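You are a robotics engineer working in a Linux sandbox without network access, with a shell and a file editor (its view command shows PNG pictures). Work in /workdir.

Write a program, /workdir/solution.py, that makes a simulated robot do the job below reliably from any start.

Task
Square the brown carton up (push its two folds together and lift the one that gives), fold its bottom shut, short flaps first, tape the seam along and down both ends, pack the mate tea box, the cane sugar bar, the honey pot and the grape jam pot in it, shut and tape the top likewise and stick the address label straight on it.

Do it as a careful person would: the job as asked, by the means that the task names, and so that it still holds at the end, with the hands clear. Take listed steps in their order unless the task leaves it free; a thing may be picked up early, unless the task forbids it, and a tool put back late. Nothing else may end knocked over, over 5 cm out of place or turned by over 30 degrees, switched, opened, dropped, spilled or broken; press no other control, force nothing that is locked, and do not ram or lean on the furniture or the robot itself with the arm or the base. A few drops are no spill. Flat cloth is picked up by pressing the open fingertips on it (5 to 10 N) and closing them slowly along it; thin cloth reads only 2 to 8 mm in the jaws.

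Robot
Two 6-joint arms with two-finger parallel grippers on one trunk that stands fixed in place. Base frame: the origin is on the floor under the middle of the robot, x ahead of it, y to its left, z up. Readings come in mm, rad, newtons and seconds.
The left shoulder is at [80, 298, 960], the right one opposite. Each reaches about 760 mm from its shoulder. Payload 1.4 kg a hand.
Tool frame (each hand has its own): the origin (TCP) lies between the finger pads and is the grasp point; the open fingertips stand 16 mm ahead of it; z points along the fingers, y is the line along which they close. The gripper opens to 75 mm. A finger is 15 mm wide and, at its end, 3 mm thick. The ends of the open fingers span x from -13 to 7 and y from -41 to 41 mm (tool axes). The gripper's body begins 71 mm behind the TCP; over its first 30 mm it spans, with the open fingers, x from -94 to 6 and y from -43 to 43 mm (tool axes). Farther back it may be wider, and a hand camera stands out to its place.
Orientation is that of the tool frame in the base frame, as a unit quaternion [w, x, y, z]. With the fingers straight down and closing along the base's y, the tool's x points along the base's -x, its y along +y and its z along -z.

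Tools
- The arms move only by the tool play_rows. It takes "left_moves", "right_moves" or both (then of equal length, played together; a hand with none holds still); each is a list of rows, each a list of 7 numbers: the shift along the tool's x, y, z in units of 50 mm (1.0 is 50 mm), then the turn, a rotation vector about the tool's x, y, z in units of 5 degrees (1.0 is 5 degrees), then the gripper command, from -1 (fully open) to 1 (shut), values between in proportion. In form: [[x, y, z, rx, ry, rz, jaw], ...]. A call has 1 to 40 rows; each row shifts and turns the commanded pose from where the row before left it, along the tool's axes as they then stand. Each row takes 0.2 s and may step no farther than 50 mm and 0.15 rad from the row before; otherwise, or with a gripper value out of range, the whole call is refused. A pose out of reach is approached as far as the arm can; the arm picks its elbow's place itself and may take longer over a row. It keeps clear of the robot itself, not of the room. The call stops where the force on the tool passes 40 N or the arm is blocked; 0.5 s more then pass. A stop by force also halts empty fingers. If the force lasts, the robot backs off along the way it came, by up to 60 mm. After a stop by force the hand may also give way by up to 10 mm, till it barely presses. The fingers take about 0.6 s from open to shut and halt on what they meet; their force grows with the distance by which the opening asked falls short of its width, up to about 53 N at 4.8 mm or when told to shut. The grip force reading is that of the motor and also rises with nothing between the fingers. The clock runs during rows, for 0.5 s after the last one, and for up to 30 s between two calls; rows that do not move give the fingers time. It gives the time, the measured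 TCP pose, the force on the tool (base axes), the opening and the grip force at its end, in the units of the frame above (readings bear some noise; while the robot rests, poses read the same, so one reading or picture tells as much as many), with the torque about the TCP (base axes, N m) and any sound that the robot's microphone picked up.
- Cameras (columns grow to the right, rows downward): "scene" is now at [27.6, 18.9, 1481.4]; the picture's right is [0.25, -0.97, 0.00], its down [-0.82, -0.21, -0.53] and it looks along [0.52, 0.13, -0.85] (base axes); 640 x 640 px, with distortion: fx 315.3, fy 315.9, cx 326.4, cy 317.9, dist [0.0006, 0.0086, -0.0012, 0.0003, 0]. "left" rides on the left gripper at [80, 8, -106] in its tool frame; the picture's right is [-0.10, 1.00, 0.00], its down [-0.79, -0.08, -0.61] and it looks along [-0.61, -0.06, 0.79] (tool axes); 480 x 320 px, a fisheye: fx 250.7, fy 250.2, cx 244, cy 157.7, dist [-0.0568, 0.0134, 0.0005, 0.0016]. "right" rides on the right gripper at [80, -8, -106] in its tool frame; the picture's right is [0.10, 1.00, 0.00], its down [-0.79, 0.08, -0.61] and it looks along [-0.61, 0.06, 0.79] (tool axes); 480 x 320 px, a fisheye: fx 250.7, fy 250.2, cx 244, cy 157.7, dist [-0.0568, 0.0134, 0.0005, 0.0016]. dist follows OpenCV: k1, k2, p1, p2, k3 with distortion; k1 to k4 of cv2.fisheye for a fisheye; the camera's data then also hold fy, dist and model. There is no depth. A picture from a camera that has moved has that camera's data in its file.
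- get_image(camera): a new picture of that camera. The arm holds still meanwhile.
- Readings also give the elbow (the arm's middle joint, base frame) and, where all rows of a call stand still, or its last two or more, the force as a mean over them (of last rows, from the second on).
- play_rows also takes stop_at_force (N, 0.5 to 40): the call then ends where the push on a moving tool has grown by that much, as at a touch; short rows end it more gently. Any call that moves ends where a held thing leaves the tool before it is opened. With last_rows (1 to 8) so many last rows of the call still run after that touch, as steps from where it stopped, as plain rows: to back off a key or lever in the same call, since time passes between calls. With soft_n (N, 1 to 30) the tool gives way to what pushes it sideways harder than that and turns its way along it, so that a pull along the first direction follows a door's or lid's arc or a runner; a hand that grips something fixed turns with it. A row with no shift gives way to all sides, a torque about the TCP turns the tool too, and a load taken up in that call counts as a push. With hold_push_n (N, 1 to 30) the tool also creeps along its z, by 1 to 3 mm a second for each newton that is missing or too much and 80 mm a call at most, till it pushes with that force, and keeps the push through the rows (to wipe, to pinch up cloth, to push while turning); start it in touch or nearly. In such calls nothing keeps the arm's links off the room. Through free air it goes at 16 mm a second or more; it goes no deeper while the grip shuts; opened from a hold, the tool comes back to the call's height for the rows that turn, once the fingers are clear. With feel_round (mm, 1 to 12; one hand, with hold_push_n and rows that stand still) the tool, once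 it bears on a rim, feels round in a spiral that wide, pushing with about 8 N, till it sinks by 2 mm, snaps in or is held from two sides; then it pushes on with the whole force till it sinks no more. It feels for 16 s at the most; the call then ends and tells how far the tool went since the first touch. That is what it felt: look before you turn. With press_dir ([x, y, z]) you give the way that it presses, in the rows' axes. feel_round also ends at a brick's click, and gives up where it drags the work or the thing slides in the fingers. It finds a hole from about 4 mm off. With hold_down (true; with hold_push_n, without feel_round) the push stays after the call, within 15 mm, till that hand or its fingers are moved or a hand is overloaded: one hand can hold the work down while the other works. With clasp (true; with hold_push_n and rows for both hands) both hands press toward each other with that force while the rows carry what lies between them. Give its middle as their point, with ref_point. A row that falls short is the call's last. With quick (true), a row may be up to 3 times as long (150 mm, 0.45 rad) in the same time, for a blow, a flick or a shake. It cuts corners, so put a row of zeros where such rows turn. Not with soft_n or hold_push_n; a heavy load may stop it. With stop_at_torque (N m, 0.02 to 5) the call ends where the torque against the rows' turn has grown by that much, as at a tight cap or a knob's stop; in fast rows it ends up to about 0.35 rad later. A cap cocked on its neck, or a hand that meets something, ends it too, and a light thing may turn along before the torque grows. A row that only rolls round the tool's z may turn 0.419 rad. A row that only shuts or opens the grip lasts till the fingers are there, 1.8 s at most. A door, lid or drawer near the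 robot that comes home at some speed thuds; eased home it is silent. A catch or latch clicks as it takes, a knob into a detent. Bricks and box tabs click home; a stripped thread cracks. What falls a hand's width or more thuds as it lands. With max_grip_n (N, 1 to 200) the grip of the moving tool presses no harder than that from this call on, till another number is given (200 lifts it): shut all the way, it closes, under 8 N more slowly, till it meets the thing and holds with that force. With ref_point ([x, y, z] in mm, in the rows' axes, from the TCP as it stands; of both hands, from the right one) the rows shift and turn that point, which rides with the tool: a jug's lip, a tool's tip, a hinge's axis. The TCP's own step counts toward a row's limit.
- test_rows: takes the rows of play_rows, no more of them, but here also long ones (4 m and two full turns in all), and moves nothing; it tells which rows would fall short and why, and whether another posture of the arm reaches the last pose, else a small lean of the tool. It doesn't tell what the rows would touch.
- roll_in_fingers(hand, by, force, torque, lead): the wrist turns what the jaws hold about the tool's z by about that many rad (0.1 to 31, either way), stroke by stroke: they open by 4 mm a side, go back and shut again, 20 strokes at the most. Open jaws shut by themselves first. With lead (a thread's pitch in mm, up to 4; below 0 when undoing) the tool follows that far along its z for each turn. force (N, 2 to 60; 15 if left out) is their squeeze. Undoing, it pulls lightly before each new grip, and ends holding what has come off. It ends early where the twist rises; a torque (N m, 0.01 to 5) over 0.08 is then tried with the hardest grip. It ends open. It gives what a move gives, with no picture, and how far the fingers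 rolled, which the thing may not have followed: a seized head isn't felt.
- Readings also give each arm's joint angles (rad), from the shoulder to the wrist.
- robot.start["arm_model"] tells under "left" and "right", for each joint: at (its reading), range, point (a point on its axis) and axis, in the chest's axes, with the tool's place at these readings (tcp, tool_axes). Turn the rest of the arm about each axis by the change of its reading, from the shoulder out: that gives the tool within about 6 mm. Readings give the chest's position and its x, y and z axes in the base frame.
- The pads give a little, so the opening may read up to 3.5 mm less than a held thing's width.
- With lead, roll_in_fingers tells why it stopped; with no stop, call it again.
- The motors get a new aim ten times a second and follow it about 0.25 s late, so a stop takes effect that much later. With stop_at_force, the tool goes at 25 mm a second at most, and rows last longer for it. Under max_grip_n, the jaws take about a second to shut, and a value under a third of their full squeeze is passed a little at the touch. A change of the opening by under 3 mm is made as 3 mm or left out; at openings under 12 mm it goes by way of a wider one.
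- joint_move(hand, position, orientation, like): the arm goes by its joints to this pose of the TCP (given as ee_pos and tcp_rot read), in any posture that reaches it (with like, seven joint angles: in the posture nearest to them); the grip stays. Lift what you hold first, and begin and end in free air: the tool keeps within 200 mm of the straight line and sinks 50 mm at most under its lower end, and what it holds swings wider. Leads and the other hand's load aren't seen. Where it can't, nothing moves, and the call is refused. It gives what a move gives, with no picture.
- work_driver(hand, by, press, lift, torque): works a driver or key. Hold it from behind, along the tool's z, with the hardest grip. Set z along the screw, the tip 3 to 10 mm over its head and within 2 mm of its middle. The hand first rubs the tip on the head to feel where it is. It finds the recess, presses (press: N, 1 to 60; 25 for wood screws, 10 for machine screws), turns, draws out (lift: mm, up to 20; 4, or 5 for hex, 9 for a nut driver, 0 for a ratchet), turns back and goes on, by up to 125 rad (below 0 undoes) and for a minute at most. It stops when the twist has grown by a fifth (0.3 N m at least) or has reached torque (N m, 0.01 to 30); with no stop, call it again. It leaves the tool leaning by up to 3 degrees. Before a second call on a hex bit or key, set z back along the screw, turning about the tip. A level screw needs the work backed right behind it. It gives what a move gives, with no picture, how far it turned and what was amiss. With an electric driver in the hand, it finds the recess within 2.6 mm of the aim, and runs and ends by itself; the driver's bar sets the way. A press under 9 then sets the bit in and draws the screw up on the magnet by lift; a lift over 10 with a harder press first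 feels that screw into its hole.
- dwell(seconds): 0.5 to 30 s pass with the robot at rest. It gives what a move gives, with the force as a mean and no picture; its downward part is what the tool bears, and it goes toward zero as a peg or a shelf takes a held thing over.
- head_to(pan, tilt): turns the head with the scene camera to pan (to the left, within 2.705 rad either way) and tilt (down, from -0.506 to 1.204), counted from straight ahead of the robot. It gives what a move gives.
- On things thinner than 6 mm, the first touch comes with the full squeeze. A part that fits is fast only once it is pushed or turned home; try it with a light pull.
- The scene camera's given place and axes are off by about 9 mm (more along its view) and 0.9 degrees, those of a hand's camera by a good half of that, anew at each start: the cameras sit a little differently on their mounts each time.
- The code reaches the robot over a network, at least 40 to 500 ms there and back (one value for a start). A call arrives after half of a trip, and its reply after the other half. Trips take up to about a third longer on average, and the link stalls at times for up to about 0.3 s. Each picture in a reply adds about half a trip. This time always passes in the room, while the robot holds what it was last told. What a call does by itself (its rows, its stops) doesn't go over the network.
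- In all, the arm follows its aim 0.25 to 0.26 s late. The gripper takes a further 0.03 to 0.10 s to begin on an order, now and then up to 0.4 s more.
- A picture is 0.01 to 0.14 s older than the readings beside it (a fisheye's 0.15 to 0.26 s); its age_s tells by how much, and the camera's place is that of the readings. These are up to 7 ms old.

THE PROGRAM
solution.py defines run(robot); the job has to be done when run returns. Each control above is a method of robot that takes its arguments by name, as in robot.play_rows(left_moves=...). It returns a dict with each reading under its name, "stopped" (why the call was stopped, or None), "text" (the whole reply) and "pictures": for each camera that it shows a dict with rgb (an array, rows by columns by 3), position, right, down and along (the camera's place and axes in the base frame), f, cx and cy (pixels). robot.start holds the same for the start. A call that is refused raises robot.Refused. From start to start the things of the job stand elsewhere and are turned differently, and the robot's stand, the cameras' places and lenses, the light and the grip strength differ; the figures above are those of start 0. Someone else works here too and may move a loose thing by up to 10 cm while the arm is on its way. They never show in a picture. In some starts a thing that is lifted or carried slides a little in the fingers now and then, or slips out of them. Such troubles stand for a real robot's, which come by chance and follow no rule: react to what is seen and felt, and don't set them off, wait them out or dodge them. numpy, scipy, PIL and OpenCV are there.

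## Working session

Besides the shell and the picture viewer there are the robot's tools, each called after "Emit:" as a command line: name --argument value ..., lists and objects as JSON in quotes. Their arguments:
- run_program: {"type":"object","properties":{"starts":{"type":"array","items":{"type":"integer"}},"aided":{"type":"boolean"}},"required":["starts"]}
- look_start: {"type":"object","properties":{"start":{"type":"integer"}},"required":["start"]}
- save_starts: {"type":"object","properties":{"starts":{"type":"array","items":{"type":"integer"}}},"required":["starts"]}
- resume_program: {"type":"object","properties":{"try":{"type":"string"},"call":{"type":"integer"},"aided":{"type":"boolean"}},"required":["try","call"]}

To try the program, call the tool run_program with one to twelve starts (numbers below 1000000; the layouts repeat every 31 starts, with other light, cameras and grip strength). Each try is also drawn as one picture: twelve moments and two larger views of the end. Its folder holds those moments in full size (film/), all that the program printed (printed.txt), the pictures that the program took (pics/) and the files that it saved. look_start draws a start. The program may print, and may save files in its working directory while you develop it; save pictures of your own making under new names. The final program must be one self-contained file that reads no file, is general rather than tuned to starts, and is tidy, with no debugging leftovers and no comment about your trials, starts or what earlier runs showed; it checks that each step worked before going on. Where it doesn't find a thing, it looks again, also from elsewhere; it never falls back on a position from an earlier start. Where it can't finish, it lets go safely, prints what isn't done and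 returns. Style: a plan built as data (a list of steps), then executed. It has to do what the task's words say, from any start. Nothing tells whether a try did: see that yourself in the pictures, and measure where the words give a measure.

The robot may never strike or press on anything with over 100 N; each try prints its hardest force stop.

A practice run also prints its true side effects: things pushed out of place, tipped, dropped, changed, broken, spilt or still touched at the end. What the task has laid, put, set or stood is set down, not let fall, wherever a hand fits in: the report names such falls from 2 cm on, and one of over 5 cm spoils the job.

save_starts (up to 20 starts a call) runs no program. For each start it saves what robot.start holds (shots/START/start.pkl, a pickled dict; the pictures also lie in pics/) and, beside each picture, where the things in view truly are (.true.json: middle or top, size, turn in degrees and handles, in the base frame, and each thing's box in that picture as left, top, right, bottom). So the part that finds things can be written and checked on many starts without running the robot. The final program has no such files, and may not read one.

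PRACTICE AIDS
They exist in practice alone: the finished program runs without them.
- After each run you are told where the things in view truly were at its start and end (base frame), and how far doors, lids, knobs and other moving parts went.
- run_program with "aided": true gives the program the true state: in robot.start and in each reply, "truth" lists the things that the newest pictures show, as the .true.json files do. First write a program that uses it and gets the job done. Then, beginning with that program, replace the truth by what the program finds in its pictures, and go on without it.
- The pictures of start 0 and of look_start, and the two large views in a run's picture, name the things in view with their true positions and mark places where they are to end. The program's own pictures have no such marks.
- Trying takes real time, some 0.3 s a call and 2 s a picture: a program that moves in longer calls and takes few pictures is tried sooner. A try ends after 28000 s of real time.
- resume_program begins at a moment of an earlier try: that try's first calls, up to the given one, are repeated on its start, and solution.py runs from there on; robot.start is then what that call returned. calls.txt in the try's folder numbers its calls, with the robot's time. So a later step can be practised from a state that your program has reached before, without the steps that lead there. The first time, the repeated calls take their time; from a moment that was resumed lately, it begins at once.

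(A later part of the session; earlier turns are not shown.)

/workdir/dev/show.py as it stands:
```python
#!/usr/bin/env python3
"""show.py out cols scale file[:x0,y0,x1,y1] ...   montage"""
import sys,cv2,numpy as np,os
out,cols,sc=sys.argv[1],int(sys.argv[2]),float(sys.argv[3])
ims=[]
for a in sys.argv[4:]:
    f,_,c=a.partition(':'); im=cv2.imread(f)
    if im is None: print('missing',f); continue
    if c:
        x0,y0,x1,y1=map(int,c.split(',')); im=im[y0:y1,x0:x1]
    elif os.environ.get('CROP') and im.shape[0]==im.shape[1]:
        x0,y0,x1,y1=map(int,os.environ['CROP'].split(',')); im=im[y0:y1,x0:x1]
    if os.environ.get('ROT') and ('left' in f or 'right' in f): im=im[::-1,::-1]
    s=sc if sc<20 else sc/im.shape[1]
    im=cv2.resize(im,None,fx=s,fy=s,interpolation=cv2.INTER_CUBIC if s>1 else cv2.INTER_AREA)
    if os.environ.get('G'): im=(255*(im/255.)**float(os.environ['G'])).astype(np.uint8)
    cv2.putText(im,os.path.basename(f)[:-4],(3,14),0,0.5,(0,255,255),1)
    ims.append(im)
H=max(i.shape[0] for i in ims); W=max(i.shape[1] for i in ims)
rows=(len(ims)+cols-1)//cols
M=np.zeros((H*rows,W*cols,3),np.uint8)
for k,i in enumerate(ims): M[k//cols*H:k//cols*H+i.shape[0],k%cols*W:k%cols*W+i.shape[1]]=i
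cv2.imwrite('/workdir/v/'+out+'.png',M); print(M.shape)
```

```bash
cd /workdir; ls; ls dev src; wc -l src/* dev/*.py; cat dev/mk.sh dev/o.sh dev/last.sh
```

```text
__pycache__
dev
pics
runs
shots
solution.py
src
start0
v
dev:
_r.py
base0.py
bot.py
ex1.py
ex_turn.py
fake.py
harness.py
kin.py
kin0.py
last.sh
lay.py
mk.sh
mont.py
o.sh
res.py
s1.py
show.py
stiff.py
tr.py

src:
10_geometry.py
20_arm.py
30_motion.py
40_things.py
  104 src/10_geometry.py
  139 src/20_arm.py
  156 src/30_motion.py
   49 src/40_things.py
    1 dev/_r.py
   33 dev/base0.py
  137 dev/bot.py
   15 dev/ex1.py
   40 dev/ex_turn.py
   22 dev/fake.py
   48 dev/harness.py
   77 dev/kin.py
   21 dev/kin0.py
   23 dev/lay.py
   13 dev/mont.py
    7 dev/res.py
   15 dev/s1.py
   23 dev/show.py
   18 dev/stiff.py
   25 dev/tr.py
  966 total
#!/bin/bash
# mk.sh files... : src + harness + files + stdin -> solution.py
cd /workdir; (cat src/*.py dev/harness.py "$@"; cat) > solution.py; python3 -m py_compile solution.py; date +%T
#!/bin/bash
cd /workdir; P=$(ls -d runs/* | tail -1); cut -c1-${W:-170} $P/out.txt | tail -n ${1:-60}
#!/bin/bash
# last.sh [cols] [width] : montage of the pictures of the newest run
cd /workdir; P=$(ls -d runs/* | tail -1); echo $P; CROP=${CROP:-170,220,490,433} ROT=1 G=0.8 dev/show.py a ${1:-3} ${2:-500} $(ls $P/pics/*.png | grep -v /000_ | tail -n ${N:-12})
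```

```bash
cd /workdir; cat src/10_geometry.py src/20_arm.py
```

```text
import cv2
import numpy as np
from scipy.sparse.csgraph import dijkstra
from scipy.spatial.transform import Rotation

# ---------------------------------------------------------------- geometry
# Lengths are in mm and forces in N. Joint angles are in rad, all other angles in degrees.

DEG = np.pi / 180
X, Y, Z = np.eye(3)


def vec(*parts):
    return np.array(parts, float)


def unit(v):
    v = np.asarray(v, float)
    return v / np.linalg.norm(v, axis=-1, keepdims=True)


def norm(v):
    return np.linalg.norm(v, axis=-1)


def wrap(angle, period=360):
    return (angle + period / 2) % period - period / 2


def heading(angle):
    return vec(np.cos(angle * DEG), np.sin(angle * DEG), 0)


def bearing(v):
    return np.arctan2(v[1], v[0]) / DEG


def spin(axis, angle):
    """Rotation matrices about the x, y or z axis (0, 1, 2), for one angle or an array of them."""
    angle = np.asarray(angle, float) * DEG
    i, j = (axis + 1) % 3, (axis + 2) % 3
    m = np.zeros(angle.shape + (3, 3))
    m[..., axis, axis] = 1
    m[..., i, i] = m[..., j, j] = np.cos(angle)
    m[..., j, i] = np.sin(angle)
    m[..., i, j] = -np.sin(angle)
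    return m


def rot_x(angle):
    return spin(0, angle)


def rot_y(angle):
    return spin(1, angle)


def rot_z(angle):
    return spin(2, angle)


def from_rotvec(w):
    return Rotation.from_rotvec(w).as_matrix()


def to_rotvec(m):
    return Rotation.from_matrix(m).as_rotvec()


def grid(*ranges):
    """All combinations of the values, as one flat array for each range."""
    return [a.ravel() for a in np.meshgrid(*[np.asarray(r, float) for r in ranges], indexing="ij")]


def pointing(head, tilt=0, lean=0, roll=0):
    """Fingers down, tips swung toward the heading by tilt and to its left by lean, then rolled."""
    return rot_z(head) @ rot_x(lean) @ rot_y(180 - np.asarray(tilt)) @ rot_z(roll)


class Box:
    """An obstacle. The fingertips may touch one that is marked as work."""

    def __init__(self, centre, size, axes=np.eye(3), work=False):
        self.centre, self.half = np.asarray(centre, float), np.asarray(size, float) / 2
        self.axes, self.work = axes, work

    def distance(self, points):
        d = np.abs((points - self.centre) @ self.axes) - self.half
        return norm(np.maximum(d, 0)) + np.minimum(d.max(-1), 0)


class Balls:
    """An obstacle made of spheres."""

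    work = False

    def __init__(self, centres, radii):
        self.centres, self.radii = centres, radii

    def distance(self, points):
        square = (points ** 2).sum(-1)[..., None] + (self.centres ** 2).sum(-1) - 2 * points @ self.centres.T
        return (np.sqrt(np.maximum(square, 0)) - self.radii).min(-1)


# ---------------------------------------------------------------- arm model

HANDS = ("left", "right")
SIDE = {"left": 1, "right": -1}
OTHER = {"left": "right", "right": "left"}
UPPER_ARM, FOREARM, FOREARM_BEND, WRIST_LINK = 264.0, np.hypot(245, 60), np.arctan2(60, 245), 74.0
WRIST_TO_TCP = vec(44, 0, 166.3)
JOINT_LOW = vec(-2.58, -1.535, 0.035, -1.535, -1.535, -2.059)
JOINT_HIGH = vec(2.58, 2.059, 3.054, 1.535, 1.535, 2.059)
STIFFNESS = vec(80, 80, 80, 10, 10, 10)
FRICTION = vec(0.5, 0.8, 0.8, 0.1, 0.08, 0.08)
TIP = vec(-3, 0, 16)
FULL_OPENING = 75.0
TRUNK = [Box((25, 0, 820), (180, 720, 160)), Box((0, 0, 1200), (90, 80, 700))]

FINGER_BALLS = np.array([(x, y, z, r) for xs, y, z, r in (
    ((-9, 3), 2, 12, 3.5), ((-17, -8, 1), 4, -4, 6), ((-27, -15, -2), 7, -25, 9), ((-40, -22, -7), 13, -52, 14))
    for x in xs], float)
PALM_BALLS = np.array([(x, y, -82, 14) for x in (-80, -55, -30, -8) for y in (-32, 0, 32)] + [
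    (-44, 0, -110, 30), (-44, 0, -140, 30), (-44, 0, -170, 32), (10, 0, -130, 12), (45, 0, -125, 12),
    (88, 0, -114, 33)], float)
TIP_BALLS = 10


def arm_base(hand):
    return vec(60, 300 * SIDE[hand], 960)


def links(hand, q):
    """Shoulder, elbow, wrist and wrist centre, and the frames after joints 1, 4, 5 and 6."""
    q = np.asarray(q, float) / DEG
    base = rot_z(q[..., 0])
    shoulder = arm_base(hand) + base @ vec(20, 0, 0)
    elbow = shoulder + base @ rot_y(q[..., 1]) @ vec(0, 0, UPPER_ARM)
    fore = base @ rot_y(q[..., 1] + q[..., 2] - 90)
    wrist = elbow + fore @ vec(245, 0, 60)
    pitched = fore @ rot_y(q[..., 3])
    centre = wrist + pitched @ vec(WRIST_LINK, 0, 0)
    yawed = pitched @ rot_z(q[..., 4])
    return (shoulder, elbow, wrist, centre), (base, pitched, yawed, yawed @ rot_x(q[..., 5]) @ rot_y(90))


def forward(hand, q):
    points, frames = links(hand, q)
    return points[3] + frames[3] @ WRIST_TO_TCP, frames[3]


def inverse(hand, point, axes, at=TIP):
    """Joint angles that bring the tool's point `at` to a pose, and their margin to the limits (degrees)."""
    c = point - axes @ (WRIST_TO_TCP + at) - arm_base(hand)
    q0 = np.arctan2(c[..., 1], c[..., 0])
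    m = rot_z(-q0 / DEG) @ axes @ rot_y(-90)
    q4 = np.arcsin(np.clip(m[..., 1, 0], -1, 1))
    pitch = np.arctan2(-m[..., 2, 0], m[..., 0, 0])
    rest = rot_z(-q4 / DEG) @ rot_y(-pitch / DEG) @ m
    q5 = np.arctan2(rest[..., 2, 1], rest[..., 1, 1])
    out = np.hypot(c[..., 0], c[..., 1]) - 20 - WRIST_LINK * np.cos(pitch)
    up = c[..., 2] + WRIST_LINK * np.sin(pitch)
    span = np.hypot(out, up)
    bend = np.arccos(np.clip((span ** 2 - UPPER_ARM ** 2 - FOREARM ** 2) / (2 * UPPER_ARM * FOREARM), -1, 1))
    q1 = np.arctan2(out, up) - np.arctan2(FOREARM * np.sin(bend), UPPER_ARM + FOREARM * np.cos(bend))
    q2 = bend + FOREARM_BEND
    q = np.stack([q0, q1, q2, pitch - q1 - q2 + np.pi / 2, q4, q5], -1)
    return q, np.minimum(joint_margin(q), (UPPER_ARM + FOREARM - 4 - span) * 0.6)


def joint_margin(q):
    return np.minimum(q - JOINT_LOW, JOINT_HIGH - q).min(-1) / DEG


def jacobian(hand, q, point):
    """Speed (m/rad) of a point that rides with the tool, above the tool's rate of turn."""
    (shoulder, elbow, wrist, centre), (base, pitched, yawed, _) = links(hand, q)
    origins = np.array([arm_base(hand), shoulder, elbow, wrist, centre, centre])
    axes = np.array([Z, base[:, 1], base[:, 1], base[:, 1], pitched[:, 2], yawed[:, 0]])
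    return np.vstack([np.cross(axes, point - origins).T / 1000, axes.T])


def loaded(hand, q, force, at=TIP):
    """The joint command under which the soft arm stands at q and pushes with this force."""
    point, axes = forward(hand, q)
    return q + jacobian(hand, q, point + axes @ at)[:3].T @ force / STIFFNESS


def body(hand, q, opening, extra=None):
    """Centres and radii of spheres that fill the fingers, the hand, what it holds and the arm."""
    fingers = np.repeat(FINGER_BALLS, 2, axis=0)
    fingers[:, 1] = (fingers[:, 1] + opening / 2) * np.tile([1, -1], len(FINGER_BALLS))
    tool = np.vstack([fingers, PALM_BALLS] + ([] if extra is None else [extra]))
    (shoulder, elbow, wrist, centre), (_, pitched, _, axes) = links(hand, q)
    riding = centre[..., None, :] + (tool[:, :3] + WRIST_TO_TCP) @ np.swapaxes(axes, -1, -2)
    arm = [centre + 58 * pitched[..., 2], wrist] + [wrist + (elbow - wrist) * t for t in (0.25, 0.5, 0.75, 1)]
    arm += [elbow + (shoulder - elbow) * t for t in (0.25, 0.5)]
    return np.concatenate([riding, np.stack(arm, -2)], -2), np.r_[tool[:, 3], 33, 38, 40, 42, 45, 50, 50, 50]


def clearance(hand, q, opening, obstacles, extra=None):
    centres, radii = body(hand, q, opening, extra)
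    least = np.full(centres.shape[:-2], 200.0)
    for obstacle in obstacles:
        gap = obstacle.distance(centres) - radii
        least = np.minimum(least, gap[..., TIP_BALLS if obstacle.work else 0:].min(-1))
    for part in TRUNK:
        least = np.minimum(least, (part.distance(centres) - radii)[..., :-2].min(-1))
    return least


def strain(margin, gap, roomy=22):
    """How poor a posture is: 0 with ample room, 1 with little, over 20 out of reach or in collision."""
    return (np.maximum(0, 1 - margin / 14) ** 2 * 2 + 40 * (margin < 2.5) + 10 * np.maximum(0, -margin)
            + np.maximum(0, 1 - gap / roomy) ** 2 * 3 + 20 * (gap < 0))


def best_path(hand, stations, opening=0, at=TIP, extra=None, stride=35, roomy=22):
    """The easiest joint path through stations of (points, attitudes to choose from, obstacles, dislike).

    Returns the postures, the choice made at each station and the strain of the worst one."""
    layers = []
    for point, axes, obstacles, dislike in stations:
        q, margin = inverse(hand, point, axes.reshape(-1, 3, 3), at)
        keep = np.flatnonzero(margin >= min(2.5, margin.max()))
        cost = strain(margin[keep], clearance(hand, q[keep], opening, obstacles, extra), roomy)
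        layers.append((q[keep], keep, cost, cost + (dislike + np.zeros(len(q)))[keep]))
    total, back = layers[0][3], []
    for (before, *_), (q, _, _, cost) in zip(layers, layers[1:]):
        jump = np.abs(q[:, None] - before[None]).max(-1) / DEG / stride
        through = total + jump ** 2 + 30 * (jump > 1)
        back.append(through.argmin(1))
        total = through.min(1) + cost
    picks = [int(total.argmin())]
    for step in back[::-1]:
        picks.insert(0, step[picks[0]])
    path = np.array([layer[0][i] for layer, i in zip(layers, picks)])
    worst = max(layer[2][i] for layer, i in zip(layers, picks))
    if len(path) > 1 and np.abs(np.diff(path, axis=0)).max() > stride * DEG:
        worst += 30
    return path, [layer[1][i] for layer, i in zip(layers, picks)], worst
```

```bash
cd /workdir; cat src/30_motion.py src/40_things.py dev/harness.py dev/ex_turn.py
```

```text
# ---------------------------------------------------------------- motion


class Trouble(Exception):
    """A step did not work."""


class Arms:
    """Moves the two arms along joint paths and keeps track of what they were last told."""

    def __init__(self, robot):
        self.robot, self.reply = robot, robot.start
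        self.aim = {hand: self.pose(hand) for hand in HANDS}
        self.asked = {hand: min(self.opening(hand), FULL_OPENING) for hand in HANDS}
        self.load = {hand: None for hand in HANDS}

    def call(self, name, **arguments):
        reply = getattr(self.robot, name)(**arguments)
        if "left_ee_pos" in reply:
            self.reply = reply
        return reply

    def pose(self, hand):
        w, x, y, z = self.reply[hand + "_tcp_rot"]
        return np.array(self.reply[hand + "_ee_pos"], float), Rotation.from_quat([x, y, z, w]).as_matrix()

    def tip(self, hand, at=TIP):
        point, axes = self.pose(hand)
        return point + axes @ at

    def opening(self, hand):
        return self.reply[hand + "_gripper_width"]

    def joints(self, hand):
        return inverse(hand, *self.pose(hand), at=0)[0]

    def aimed(self, hand):
        return inverse(hand, *self.aim[hand], at=0)[0]

    def balls(self, hand, q=None):
        q = self.joints(hand) if q is None else q
        return Balls(*body(hand, q, self.opening(hand), self.extra(hand)))

    def extra(self, hand):
        return self.load[hand] and self.load[hand].balls

    def bearing_load(self, hand, q):
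        load = self.load[hand]
        return q if load is None else loaded(hand, q, Z * load.weight, load.centre)

    def push(self, hand, at=TIP):
        """The force that the tool puts on its work, from how far the soft joints lag their aim."""
        q = self.joints(hand)
        torque = STIFFNESS * (self.aimed(hand) - self.bearing_load(hand, q))
        lever = jacobian(hand, q, self.tip(hand, at))[:3].T
        return np.linalg.lstsq(lever / FRICTION[:, None], torque / FRICTION, rcond=None)[0]

    def play(self, paths, pace=30, **options):
        """Plays joint paths of equal length, at most `pace` mm a row. Tells whether they ran to their end."""
        paths = {hand: np.vstack([self.aimed(hand)] + [within_reach(self.bearing_load(hand, q)) for q in
                                                       np.atleast_2d(path)]) for hand, path in paths.items()}
        counts = 1
        for hand, path in paths.items():
            points, axes = forward(hand, path)
            turns = norm(to_rotvec(np.swapaxes(axes[:-1], 1, 2) @ axes[1:]))
            sweep = np.abs(np.diff(path, axis=0)).max(1)
            need = np.maximum(norm(np.diff(points, axis=0)) / pace, np.maximum(turns, sweep) / min(0.1, pace * 0.004))
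            counts = np.maximum(counts, np.ceil(need).astype(int))
        poses = {hand: forward(hand, np.vstack([np.linspace(a, b, n + 1)[1:] for a, b, n in
                                                zip(path, path[1:], counts)])) for hand, path in paths.items()}
        for first in range(0, int(counts.sum()), 40):
            part = {hand: list(zip(points[first:first + 40], axes[first:first + 40]))
                    for hand, (points, axes) in poses.items()}
            reply = self.call("play_rows", **{hand + "_moves": self.rows(hand, part[hand]) for hand in part}, **options)
            if reply["stopped"]:
                for hand in part:
                    self.aim[hand] = self.pose(hand)
                return False
        return True

    def rows(self, hand, poses):
        rows = []
        for point, axes in poses:
            last_point, last_axes = self.aim[hand]
            rows.append([*(last_axes.T @ (point - last_point) / 50).tolist(),
                         *(to_rotvec(last_axes.T @ axes) / (5 * DEG)).tolist(),
                         float(1 - 2 * self.asked[hand] / FULL_OPENING)])
            self.aim[hand] = (point, axes)
        return rows

    def grip(self, hand, opening, **options):
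        self.asked[hand] = opening
        self.call("play_rows", **{hand + "_moves": self.rows(hand, [self.aim[hand]] * 3)}, **options)

    def relax(self, *hands):
        self.play({hand: self.joints(hand) for hand in hands}, pace=12)

    def shift(self, hand, by, pace=15):
        """Moves the tool straight from where it is; falls short where the arm's reach ends."""
        point, axes = self.pose(hand)
        steps = np.linspace(0, 1, int(norm(by) / 20) + 2)[1:, None]
        q, margin = inverse(hand, point + steps * by, np.tile(axes, (len(steps), 1, 1)), at=0)
        return self.play({hand: q}, pace) and margin.min() > 0

    def travel(self, hand, goal, obstacles, opening=None, pace=45):
        """Takes one arm through free air to a posture, round the obstacles and the other arm."""
        if opening is not None:
            self.asked[hand] = opening
        obstacles = obstacles + [self.balls(OTHER[hand])]
        widest = max(self.asked[hand], self.opening(hand))
        if not self.play({hand: route(hand, self.joints(hand), goal, widest, obstacles, self.extra(hand))}, pace):
            raise Trouble(f"the {hand} arm was stopped on its way")


def within_reach(q):
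    return np.clip(q, JOINT_LOW + vec(1, 1, 24, 1, 1, 1) * DEG, JOINT_HIGH - DEG)


def route(hand, start, goal, opening, obstacles, extra):
    """The cheapest chain of straight joint moves; the links between candidates are checked only when needed."""
    nodes = [start, goal]
    for end in (start, goal):
        point, axes = forward(hand, end)
        inward = unit((arm_base(hand) - point) * vec(1, 1, 0))
        for away in (Z, -axes[:, 2], unit(Z + inward), unit(Z - axes[:, 2])):
            for far in (60, 130, 220):
                nodes.append(within_reach(inverse(hand, point + away * far, axes, at=0)[0]))
    random = np.random.default_rng(0)
    between = start + (goal - start) * random.uniform(0, 1, (60, 1))
    nodes += list(within_reach(between + random.normal(vec(0, -0.5, 0, 0, 0, 0), 0.4, (60, 6))))
    nodes = np.array(nodes)
    gaps = clearance(hand, nodes, opening, obstacles, extra)
    usable = gaps > 15
    usable[:2] = True
    nodes, ends = nodes[usable], gaps[:2]
    length = norm((nodes[:, None] - nodes[None]) * vec(450, 450, 350, 200, 200, 120))
    cost, known = length + 30, np.eye(len(nodes), dtype=bool)
    for _ in range(300):
        before = dijkstra(cost, indices=0, return_predecessors=True)[1]
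        chain = [1]
        while chain[0]:
            chain.insert(0, before[chain[0]])
        fresh = [(a, b) for a, b in zip(chain, chain[1:]) if not known[a, b]]
        if not fresh:
            break
        for a, b in fresh:
            q = np.linspace(nodes[a], nodes[b], int(length[a, b] / 16) + 3)
            wanted = np.full(len(q), 30.0)
            for end, gap in zip((start, goal), ends):
                wanted = np.minimum(wanted, gap - 1 + 0.15 * norm(forward(hand, q)[0] - forward(hand, end)[0]))
            lack = np.maximum(0, wanted - clearance(hand, q, opening, obstacles, extra))
            cost[a, b] = cost[b, a] = length[a, b] + 30 + lack.max() ** 2 * 4 + lack.sum() * 3
            known[a, b] = known[b, a] = True
    return nodes[chain[1:]]


# ---------------------------------------------------------------- the things of the job

LENGTH, WIDTH, HEIGHT, FLAP, CARD = 224.0, 154.0, 101.0, 75.0, 4.0


class Carton:
    """An opened carton: its middle and axes (x along the long walls, z through the open ends).

    Flap angles count from open (0) to shut (90), for the ends +z and -z and the walls +x, -x, +y and -y."""

    def __init__(self, centre, axes, upper=(0, 0, 0, 0), lower=(0, 0, 0, 0)):
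        self.centre, self.axes = np.asarray(centre, float), axes
        self.upper, self.lower = list(upper), list(lower)

    def moved(self, centre, axes):
        return Carton(centre, axes, self.upper, self.lower)

    def folded(self, upper):
        return Carton(self.centre, self.axes, upper, self.lower)

    def wall(self, index):
        """Middle, outward normal and width of a wall."""
        normal = self.axes[:, index // 2] * (1, -1)[index % 2]
        return self.centre + normal * (LENGTH, WIDTH)[index // 2] / 2, normal, (WIDTH, LENGTH)[index // 2]

    def flap(self, index, angle, end=1):
        """Middle of the hinge, direction from it to the free edge and outward normal of a flap."""
        middle, normal, _ = self.wall(index)
        up, cos, sin = self.axes[:, 2] * end, np.cos(angle * DEG), np.sin(angle * DEG)
        return middle + up * (HEIGHT / 2 - CARD * (index < 2)), up * cos - normal * sin, normal * cos + up * sin

    def boxes(self, work=()):
        """The panels as obstacles. Walls are numbered 0 to 3, upper flaps 4 to 7 and lower flaps 8 to 11."""
        parts = []
        for index in range(4):
            middle, normal, width = self.wall(index)
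            parts.append((middle, normal, self.axes[:, 2], width + CARD, HEIGHT))
        for end, angles in ((1, self.upper), (-1, self.lower)):
            for index, angle in enumerate(angles):
                hinge, along, normal = self.flap(index, angle, end)
                parts.append((hinge + along * FLAP / 2, normal, along, self.wall(index)[2] - 6, FLAP))
        return [Box(middle, (CARD, width, length), np.column_stack([normal, np.cross(along, normal), along]), k in work)
                for k, (middle, normal, along, width, length) in enumerate(parts)]

    def depth(self):
        """How far its lowest point lies under its middle."""
        return max(self.centre[2] - box.centre[2] + np.abs(box.axes[2]) @ box.half for box in self.boxes())


# ---- dev harness (not in the final program)
import pickle, sys, time
np.set_printoptions(precision=1,suppress=True,linewidth=170)
OUT=open('out.txt','w')
def log(*a): print(*a,file=OUT,flush=True)
class Spy:
    def __init__(s,robot):
        s.r=robot; s.start=robot.start; s.T={}; s.n=0; s.calls=[]; s.arms=None; s.snap=None; s.note(robot.start)
        if 'RESUME' in globals(): s.n=RESUME['n']; s.T=RESUME['T']; s.start=dict(RESUME['reply'])
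    def note(s,r):
        for t in r.get('truth',[]): s.T[t['name'].replace('brown carton ','')]=dict(t,n=s.n)
    def __getattr__(s,name):
        def f(**kw):
            r=getattr(s.r,name)(**kw); s.n+=1; s.note(r); a=s.arms
            last=r if 'left_ee_pos' in r else a.reply
            s.calls.append(dict(n=s.n,name=name,kw=kw if name!='play_rows' else list(kw),T=dict(s.T),pictures=r.get('pictures'),aim=dict(a.aim),asked=dict(a.asked),
                reply={k:v for k,v in last.items() if k not in('text','pictures','truth')},snap=s.snap and s.snap()))
            if r.get('stopped'): log('#%d STOP'%s.n,r['stopped'][:200])
            return r
        return f
    def save(s): pickle.dump(dict(start=s.r.start,log=s.calls),open('log.pkl','wb'))
def angles(T):
    return ' '.join(''.join(w[0] for w in k.split()[:2])+':%d'%round(v['now']) for k,v in sorted(T.items(),key=lambda kv:kv[0].split()[1:2]+[kv[0]]) if 'now' in v and abs(v['now'])>=1 and k not in('back wall','left wall'))
def state(say='',*hands):
    c=SPY.T.get('brown carton'); a=SPY.arms
    log('#%d'%SPY.n,say,angles(SPY.T),c and (*map(int,c['centre']),int(c['yaw']),c['tilt']),*['%s%s F%s'%(h[0],a.tip(h).round().astype(int),a.push(h)) for h in hands])
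def pic(c): return SPY.arms.call('get_image',camera=c)['pictures'][c]
def true_carton(T=None):
    """z axis: toward the top flaps, flipped to point up when it stands"""
    T=T or SPY.T; P=lambda n:np.array(T[n]['centre'])
    c=(P('left wall')+P('right wall'))/2; x=unit(P('right wall')-P('left wall'))
    z=unit(np.array(T['left top flap']['pivot'])-np.array(T['left bottom flap']['pivot']))
    ends=['top','bottom']
    if z[2]<-.7: z=-z; ends=ends[::-1]
    x=unit(x-z*(x@z)); y=np.cross(z,x); names=['right','left']+(['back','front'] if (P('back wall')-c)@y>0 else ['front','back'])
    return Carton(c,np.column_stack([x,y,z]),*[[T['%s %s flap'%(n,e)]['now'] for n in names] for e in ends])
def true_obstacles(skip=()):
    o=[Box((700,0,700),(800,1400,80))]
    for n,t in SPY.T.items():
        if 'size' in t and 'centre' in t and n!='brown carton' and n not in skip: o.append(Box(t['centre'],t['size'],rot_z(t['yaw'])))
    return o
def dev_run(robot,main):
    global SPY
    SPY=Spy(robot); a=Arms(SPY); SPY.arms=a
    if 'RESUME' in globals(): a.aim={h:(np.array(v[0]),np.array(v[1])) for h,v in RESUME['aim'].items()}; a.asked=RESUME['asked']
    try: main(a)
    finally: SPY.save()
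def run(robot): dev_run(robot,main)
def clasp_plan(carton,pair,roll,spot,head,obstacles,grab=vec(0,0,0),spread=60):
    """carton.axes[:,pair] is the clasp axis; it is turned by roll about it and ends heading head at spot"""
    axis=carton.axes[:,pair]; h0=bearing(axis); swing=wrap(head-h0,180); n=int(max(abs(roll),abs(swing)*1.5)/15+.99)
    att=lambda t:rot_z(swing*t)@from_rotvec(axis*roll*t*DEG)@carton.axes
    high=740+15+max(carton.moved(carton.centre,att(t)).depth() for t in np.linspace(0,1,n+1))
    end=vec(*spot,740+carton.moved(carton.centre,att(1)).depth())
    up0,up1=vec(*carton.centre[:2],high),vec(*spot,high)
    S=[(carton,30),(carton,0),(carton.moved((carton.centre+up0)/2,carton.axes),0)]+[(carton.moved(up0+(up1-up0)*t,att(t)),0) for t in np.linspace(0,1,n+1)]
    S+=[(carton.moved((up1+end)/2,att(1)),0),(carton.moved(end,att(1)),0),(carton.moved(end,att(1)),30)]
    wall={h:2*pair+int(axis[1]*SIDE[h]<0) for h in HANDS}
    def contact(c,h,gap): m,nrm,_=c.wall(wall[h]); return m+c.axes@grab+nrm*(2+gap),nrm
    obs=[obstacles+c.boxes(work=range(12)) for c,_ in S]
    best=None
    for drv in HANDS:
        piv=OTHER[drv]; sw=np.arange(-35,41,7.5)
        tl,az,ro=grid((15,30,45,58),range(0,360,30),range(0,360,30))
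        st=[]
        for (c,gap),o in zip(S,obs):
            p,nrm=contact(c,piv,gap); base=pointing(bearing(-nrm),90)
            st.append((p,base@rot_z(az)@rot_y(tl)@rot_z(ro-az),o,(tl/60)**2*.3))
        qp,_,wp=best_path(piv,st,0)
        for a0 in range(0,360,15):
            p,nrm=contact(carton,drv,0); rel=carton.axes.T@pointing(bearing(-nrm),90)@rot_z(a0)
            st=[(contact(c,drv,gap)[0],c.axes@rel@rot_y(sw),o,(sw/40)**2*.2) for (c,gap),o in zip(S,obs)]
            if min(inverse(drv,p,R)[1].max() for p,R,_,_ in st)<2.5: continue
            qd,pk,wd=best_path(drv,st,spread)
            if best is None or wd+wp<best[0]: best=wd+wp,drv,{drv:qd,piv:qp},S,a0,sw[pk],wall,(wd,wp)
    return best
def clasp_run(a,plan,carton,obstacles,f=7,spread=60):
    w,drv,Q,S,a0,sw,wall,ws=plan; log('clasp',ws,drv,a0,sw)
    for h in HANDS: a.travel(h,Q[h][0],obstacles+carton.boxes(),spread if h==drv else 0)
    pic('scene'); state('at',*HANDS)
    nrm=lambda k,h:S[k][0].wall(wall[h])[1]
    a.play({h:inverse(h,forward(h,Q[h][1])[0]-nrm(1,h)*9,forward(h,Q[h][1])[1],at=0)[0] for h in HANDS},pace=6); state('touch',*HANDS)
    cmd=lambda ks:{h:[loaded(h,Q[h][k],-nrm(k,h)*f+Z*.6) for k in ks] for h in HANDS}
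    a.play(cmd([1]),pace=6); state('clasp',*HANDS)
    a.play(cmd([2,3]),pace=12); state('lift',*HANDS); n=len(S)
    for k in range(4,n-3,3): a.play(cmd(range(k,min(k+3,n-3))),pace=20); state('turn',*HANDS); pic('scene')
    a.play(cmd([n-3,n-2]),pace=10); state('down',*HANDS)
    a.play({h:Q[h][n-2:] for h in HANDS},pace=8); pic('scene'); state('off',*HANDS)
```

```bash
cd /workdir; tail -n 20 solution.py | cut -c1-220; cat dev/res.py; ls runs | tail -5
```

```text
    return best
def clasp_run(a,plan,carton,obstacles,f=7,spread=60):
    w,drv,Q,S,a0,sw,wall,ws=plan; log('clasp',ws,drv,a0,sw)
    for h in HANDS: a.travel(h,Q[h][0],obstacles+carton.boxes(),spread if h==drv else 0)
    pic('scene'); state('at',*HANDS)
    nrm=lambda k,h:S[k][0].wall(wall[h])[1]
    a.play({h:inverse(h,forward(h,Q[h][1])[0]-nrm(1,h)*9,forward(h,Q[h][1])[1],at=0)[0] for h in HANDS},pace=6); state('touch',*HANDS)
    cmd=lambda ks:{h:[loaded(h,Q[h][k],-nrm(k,h)*f+Z*.6) for k in ks] for h in HANDS}
    a.play(cmd([1]),pace=6); state('clasp',*HANDS)
    a.play(cmd([2,3]),pace=12); state('lift',*HANDS); n=len(S)
    for k in range(4,n-3,3): a.play(cmd(range(k,min(k+3,n-3))),pace=20); state('turn',*HANDS); pic('scene')
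    a.play(cmd([n-3,n-2]),pace=10); state('down',*HANDS)
    a.play({h:Q[h][n-2:] for h in HANDS},pace=8); pic('scene'); state('off',*HANDS)
def main(a):
    u=heading(-79); c=true_carton(); c.axes=rot_z(-79)@rot_x(-90); o=true_obstacles()
    a.shift('left',-u*50+Z*30); a.shift('right',u*40)
    for spot,head in (((450,-50),-40),((450,-20),-60),((430,0),-79)):
        t=time.time(); p=clasp_plan(c,0,-90,spot,head,o,c.axes.T@vec(0,0,15)); log(head,p and p[-1],time.time()-t)
        if p and p[0]<5: break
    clasp_run(a,p,c,o)
#!/usr/bin/env python3
"""res.py try call -> python source restoring the commanded state"""
import sys,pickle,glob,numpy as np
t=glob.glob(f'/workdir/runs/{int(sys.argv[1]):03d}_*')[0]; L=pickle.load(open(t+'/log.pkl','rb'))
e=[x for x in L['log'] if x['n']==int(sys.argv[2])][0]
if 'cmd' in e: e.update(aim=e['cmd'],asked={h:(1-j)*37.5 for h,j in e['jaw'].items()},reply=e['last'])
print('RESUME=',repr(dict(n=e['n'],aim={h:(v[0].tolist(),v[1].tolist()) for h,v in e['aim'].items()},asked={h:float(v) for h,v in e['asked'].items()},reply=e['reply'],T=e['T'],snap=e.get('snap'))))
019_start5
020_start5
021_start5
022_start5
023_start5
```

Emit:
resume_program --try "011_start5" --call 19 --aided true

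```text
start 5: the program ran to its end; ended at 80 s after 15 calls; force stops 0; side effects: none; picture: runs/024_start5/film.png
truly, at the start (base frame, mm): brown carton middle [423.0, -1.0, 742.0], turned -76.0 degrees; mate tea box middle [645.0, 262.0, 761.0], turned -159.0 degrees; brown carton inside top [380.0, -11.0, 818.0], turned -76.0 degrees; cane sugar bar middle [397.0, 318.0, 758.0], turned 39.0 degrees; honey pot middle [362.0, -393.0, 763.0], turned 47.0 degrees; grape jam pot middle [581.0, -316.0, 763.0], turned 133.0 degrees; address label middle [689.0, 104.0, 815.0], turned -81.0 degrees; red tape gun middle [504.0, -516.0, 769.0], turned 2.0 degrees; brown carton right bottom flap middle [385.0, -201.0, 744.0], turned to -0.0 degrees (shut 90.0, open 0.0); brown carton back bottom flap middle [373.0, -167.0, 751.0], turned to 0.0 degrees (shut 90.0, open 0.0); brown carton right wall middle [468.0, -180.0, 744.0], turned to 2.0 degrees (shut 90.0, open 0.0)
truly, at the end (base frame, mm): brown carton middle [411.0, 76.0, 742.0], turned -81.0 degrees; mate tea box middle [645.0, 262.0, 761.0], turned -159.0 degrees; brown carton inside top [367.0, 69.0, 818.0], turned -81.0 degrees; cane sugar bar middle [397.0, 318.0, 758.0], turned 39.0 degrees; honey pot middle [362.0, -393.0, 763.0], turned 47.0 degrees; grape jam pot middle [581.0, -316.0, 763.0], turned 133.0 degrees; address label middle [689.0, 104.0, 815.0], turned -81.0 degrees; brown carton left bottom flap middle [320.0, 107.0, 782.0], turned to 0.1 degrees (shut 90.0, open 0.0); brown carton right top flap middle [523.0, -85.0, 779.0], turned to -0.0 degrees (shut 90.0, open 0.0); brown carton left wall middle [404.0, 121.0, 782.0], turned to 29.4 degrees (shut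 90.0, open 0.0); brown carton back top flap middle [520.0, -39.0, 819.0], turned to 0.0 degrees (shut 90.0, open 0.0); brown carton front bottom flap middle [323.0, 62.0, 742.0], turned to 0.2 degrees (shut 90.0, open 0.0); brown carton back bottom flap middle [344.0, -67.0, 819.0], turned to 0.0 degrees (shut 90.0, open 0.0); brown carton back wall middle [432.0, -53.0, 819.0], turned to 150.6 degrees (shut 90.0, open 0.0); brown carton right wall middle [439.0, -98.0, 779.0], turned to 29.4 degrees (shut 90.0, open 0.0); brown carton left top flap middle [488.0, 134.0, 782.0], turned to 0.1 degrees (shut 90.0, open 0.0)
truly, parts that move: brown carton right bottom flap turns from 90 (shut) to 0 (open) degrees: -0 at the start, -0 to -0 on the way, -0 at the end; brown carton back bottom flap turns from 90 (shut) to 0 (open) degrees: 0 at the start, 0 to 0 on the way, 0 at the end; brown carton right wall turns from 90 (shut) to 0 (open) degrees: 2 at the start, 2 to 104.2 on the way, 29.4 at the end; brown carton left wall turns from 90 (shut) to 0 (open) degrees: 2 at the start, 2 to 104.2 on the way, 29.4 at the end; brown carton left bottom flap turns from 90 (shut) to 0 (open) degrees: 0 at the start, 0 to 0.1 on the way, 0.1 at the end; brown carton left top flap turns from 90 (shut) to 0 (open) degrees: 0 at the start, 0 to 0.1 on the way, 0.1 at the end; brown carton front bottom flap turns from 90 (shut) to 0 (open) degrees: 0 at the start, 0 to 0.2 on the way, 0.2 at the end; brown carton front top flap turns from 90 (shut) to 0 (open) degrees: 0 at the start, 0 to 0.4 on the way, 0.4 at the end
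```

```bash
cd /workdir; dev/o.sh; dev/last.sh 3 450; cat runs/011_start5/printed.txt | cut -c1-200 | tail -30
```

```text
-40 (np.float64(0.5379575772606936), np.float64(1.4338844441115737)) 0.7332057952880859
clasp (np.float64(0.5379575772606936), np.float64(1.4338844441115737)) left 30 [32.5 32.5 17.5 10.  10.  10.  10.  10.  17.5 25.  25.  25.  32.5]
#24 at rw:32 (414, 62, 742, -81, 0) l[398 138 832] F[ 0.9 -0.6 -0.5] r[ 453 -148  837] F[ 0.8  1.3 -0.6]
#25 touch rw:29 (411, 76, 742, -81, 0) l[404 101 833] F[ 2.1 -2.2 -2.4] r[ 446 -109  830] F[ 0.9  1.1 -0.2]
#26 clasp rw:29 (411, 76, 742, -81, 0) l[405  84 857] F[ 0.9 -1.1 -0.8] r[442 -98 846] F[ 0.2  0.9 -0.2]
#27 lift rw:29 (411, 76, 742, -81, 0) l[396  95 926] F[-0.1  0.4  1.1] r[442 -99 925] F[ 0.5  1.  -0. ]
#28 turn rw:29 (411, 76, 742, -81, 0) l[398  71 933] F[ 1.3 -2.2 -0.4] r[479 -96 921] F[ 0.5  0.7 -0.3]
#30 turn rw:29 (411, 76, 742, -81, 0) l[394  37 923] F[ 1.5 -2.6 -0.1] r[515 -88 907] F[ 0.1  0.4 -0.4]
#32 down rw:29 (411, 76, 742, -81, 0) l[394  36 885] F[ 1.  -1.7  0.1] r[514 -88 876] F[ 0.4  1.  -0.8]
#34 off rw:29 (411, 76, 742, -81, 0) l[350  53 866] F[-0.8  1.5 -0.2] r[ 570 -131  866] F[0.4 0.3 0.2]
runs/024_start5
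(600, 1350, 3)
#7  r tip [ 482. -249.  744.] push [-2.3  7.3  1.3] w 0.0
      (5, 10) bb:0 fb:0 lb:0 rb:0 bt:0 ft:0 lt:0 bw:178 lw:2 rw:2 ([418.0, -1.0, 742.0], -75.0, 0)
#8  l tip [393. 102. 741.] push [  3.1 -10.5  -1.8] w 0.0
#8  r tip [ 482. -249.  749.] push [-2.5  9.4  0.6] w 0.0
      (8, 12) bb:0 fb:0 lb:0 rb:0 bt:0 ft:0 lt:0 bw:178 lw:2 rw:2 ([417.0, -1.0, 744.0], -75.0, 1)
#9  l tip [393. 103. 740.] push [ 2.7 -8.7 -1.9] w 0.0
#9  r tip [ 481. -250.  761.] push [-2.1  8.   0.9] w 0.0
      (15, 10) bb:0 fb:0 lb:0 rb:0 bt:0 ft:0 lt:0 bw:178 lw:2 rw:2 ([416.0, -2.0, 747.0], -75.0, 3)
#10  l tip [394. 104. 740.] push [ 1.8 -5.6 -2.5] w 0.0
#10  r tip [ 480. -246.  797.] push [-1.4  6.2  0.3] w 0.0
      (30, 6) bb:0 fb:0 lb:0 rb:0 bt:0 ft:0 lt:0 bw:178 lw:2 rw:2 ([415.0, 0.0, 758.0], -75.0, 9)
#11  l tip [395. 107. 740.] push [ 1.8 -5.4 -3.6] w 0.0
#11  r tip [ 483. -236.  831.] push [-1.7  6.3 -0.3] w 0.0
      (45, 4) bb:0 fb:0 lb:0 rb:0 bt:0 ft:0 lt:0 bw:178 lw:2 rw:2 ([416.0, 5.0, 769.0], -74.0, 14)
#12  l tip [395. 109. 740.] push [ 2.  -6.2 -4.6] w 0.0
#12  r tip [ 488. -223.  861.] push [-2.2  8.6 -2. ] w 0.0
      (60, 3) bb:0 fb:0 lb:0 rb:0 bt:0 ft:0 lt:0 bw:178 lw:2 rw:2 ([418.0, 10.0, 778.0], -73.0, 19)
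#13  l tip [395. 110. 739.] push [ 2.4 -6.9 -5.3] w 0.0
#13  r tip [ 497. -207.  888.] push [-3.3 11.9 -4.1] w 0.0
      (75, 3) bb:0 fb:0 lb:0 rb:0 bt:0 ft:0 lt:0 bw:178 lw:2 rw:2 ([420.0, 15.0, 786.0], -71.0, 24)
#14  l tip [395. 112. 740.] push [ 3.  -8.  -5.4] w 0.0
#14  r tip [ 454. -117.  877.] push [-1.6  3.  -0.6] w 0.0
      (90, 3) bb:0 fb:0 lb:0 rb:0 bt:0 ft:0 lt:0 bw:94 lw:85 rw:85 ([428.0, 8.0, 743.0], -77.0, 0)
#15  l tip [395. 112. 740.] push [ 3.  -7.9 -5.4] w 0.0
#15  r tip [436. -78. 868.] push [ 0.2  1.7 -1.5] w 0.0
      (105, 3) bb:0 fb:0 lb:0 rb:0 bt:0 ft:0 lt:0 bw:75 lw:104 rw:104 ([424.0, 7.0, 743.0], -79.0, 1)
#17  r tip [ 447. -131.  863.] push [-0.5  0.1  1. ] w 0.0
       bb:0 fb:0 lb:0 rb:0 bt:0 ft:0 lt:0 rt:0 bw:98 lw:82 rw:82 ([424.0, 6.0, 743.0], -79.0, 1)
       bb:0 fb:0 lb:0 rb:0 bt:0 ft:0 lt:0 rt:0 bw:97 lw:82 rw:82 ([424.0, 6.0, 743.0], -79.0, 1)
       bb:0 fb:0 lb:0 rb:0 bt:0 ft:0 lt:0 rt:0 bw:97 lw:82 rw:82 ([424.0, 5.0, 743.0], -79.0, 1)
```

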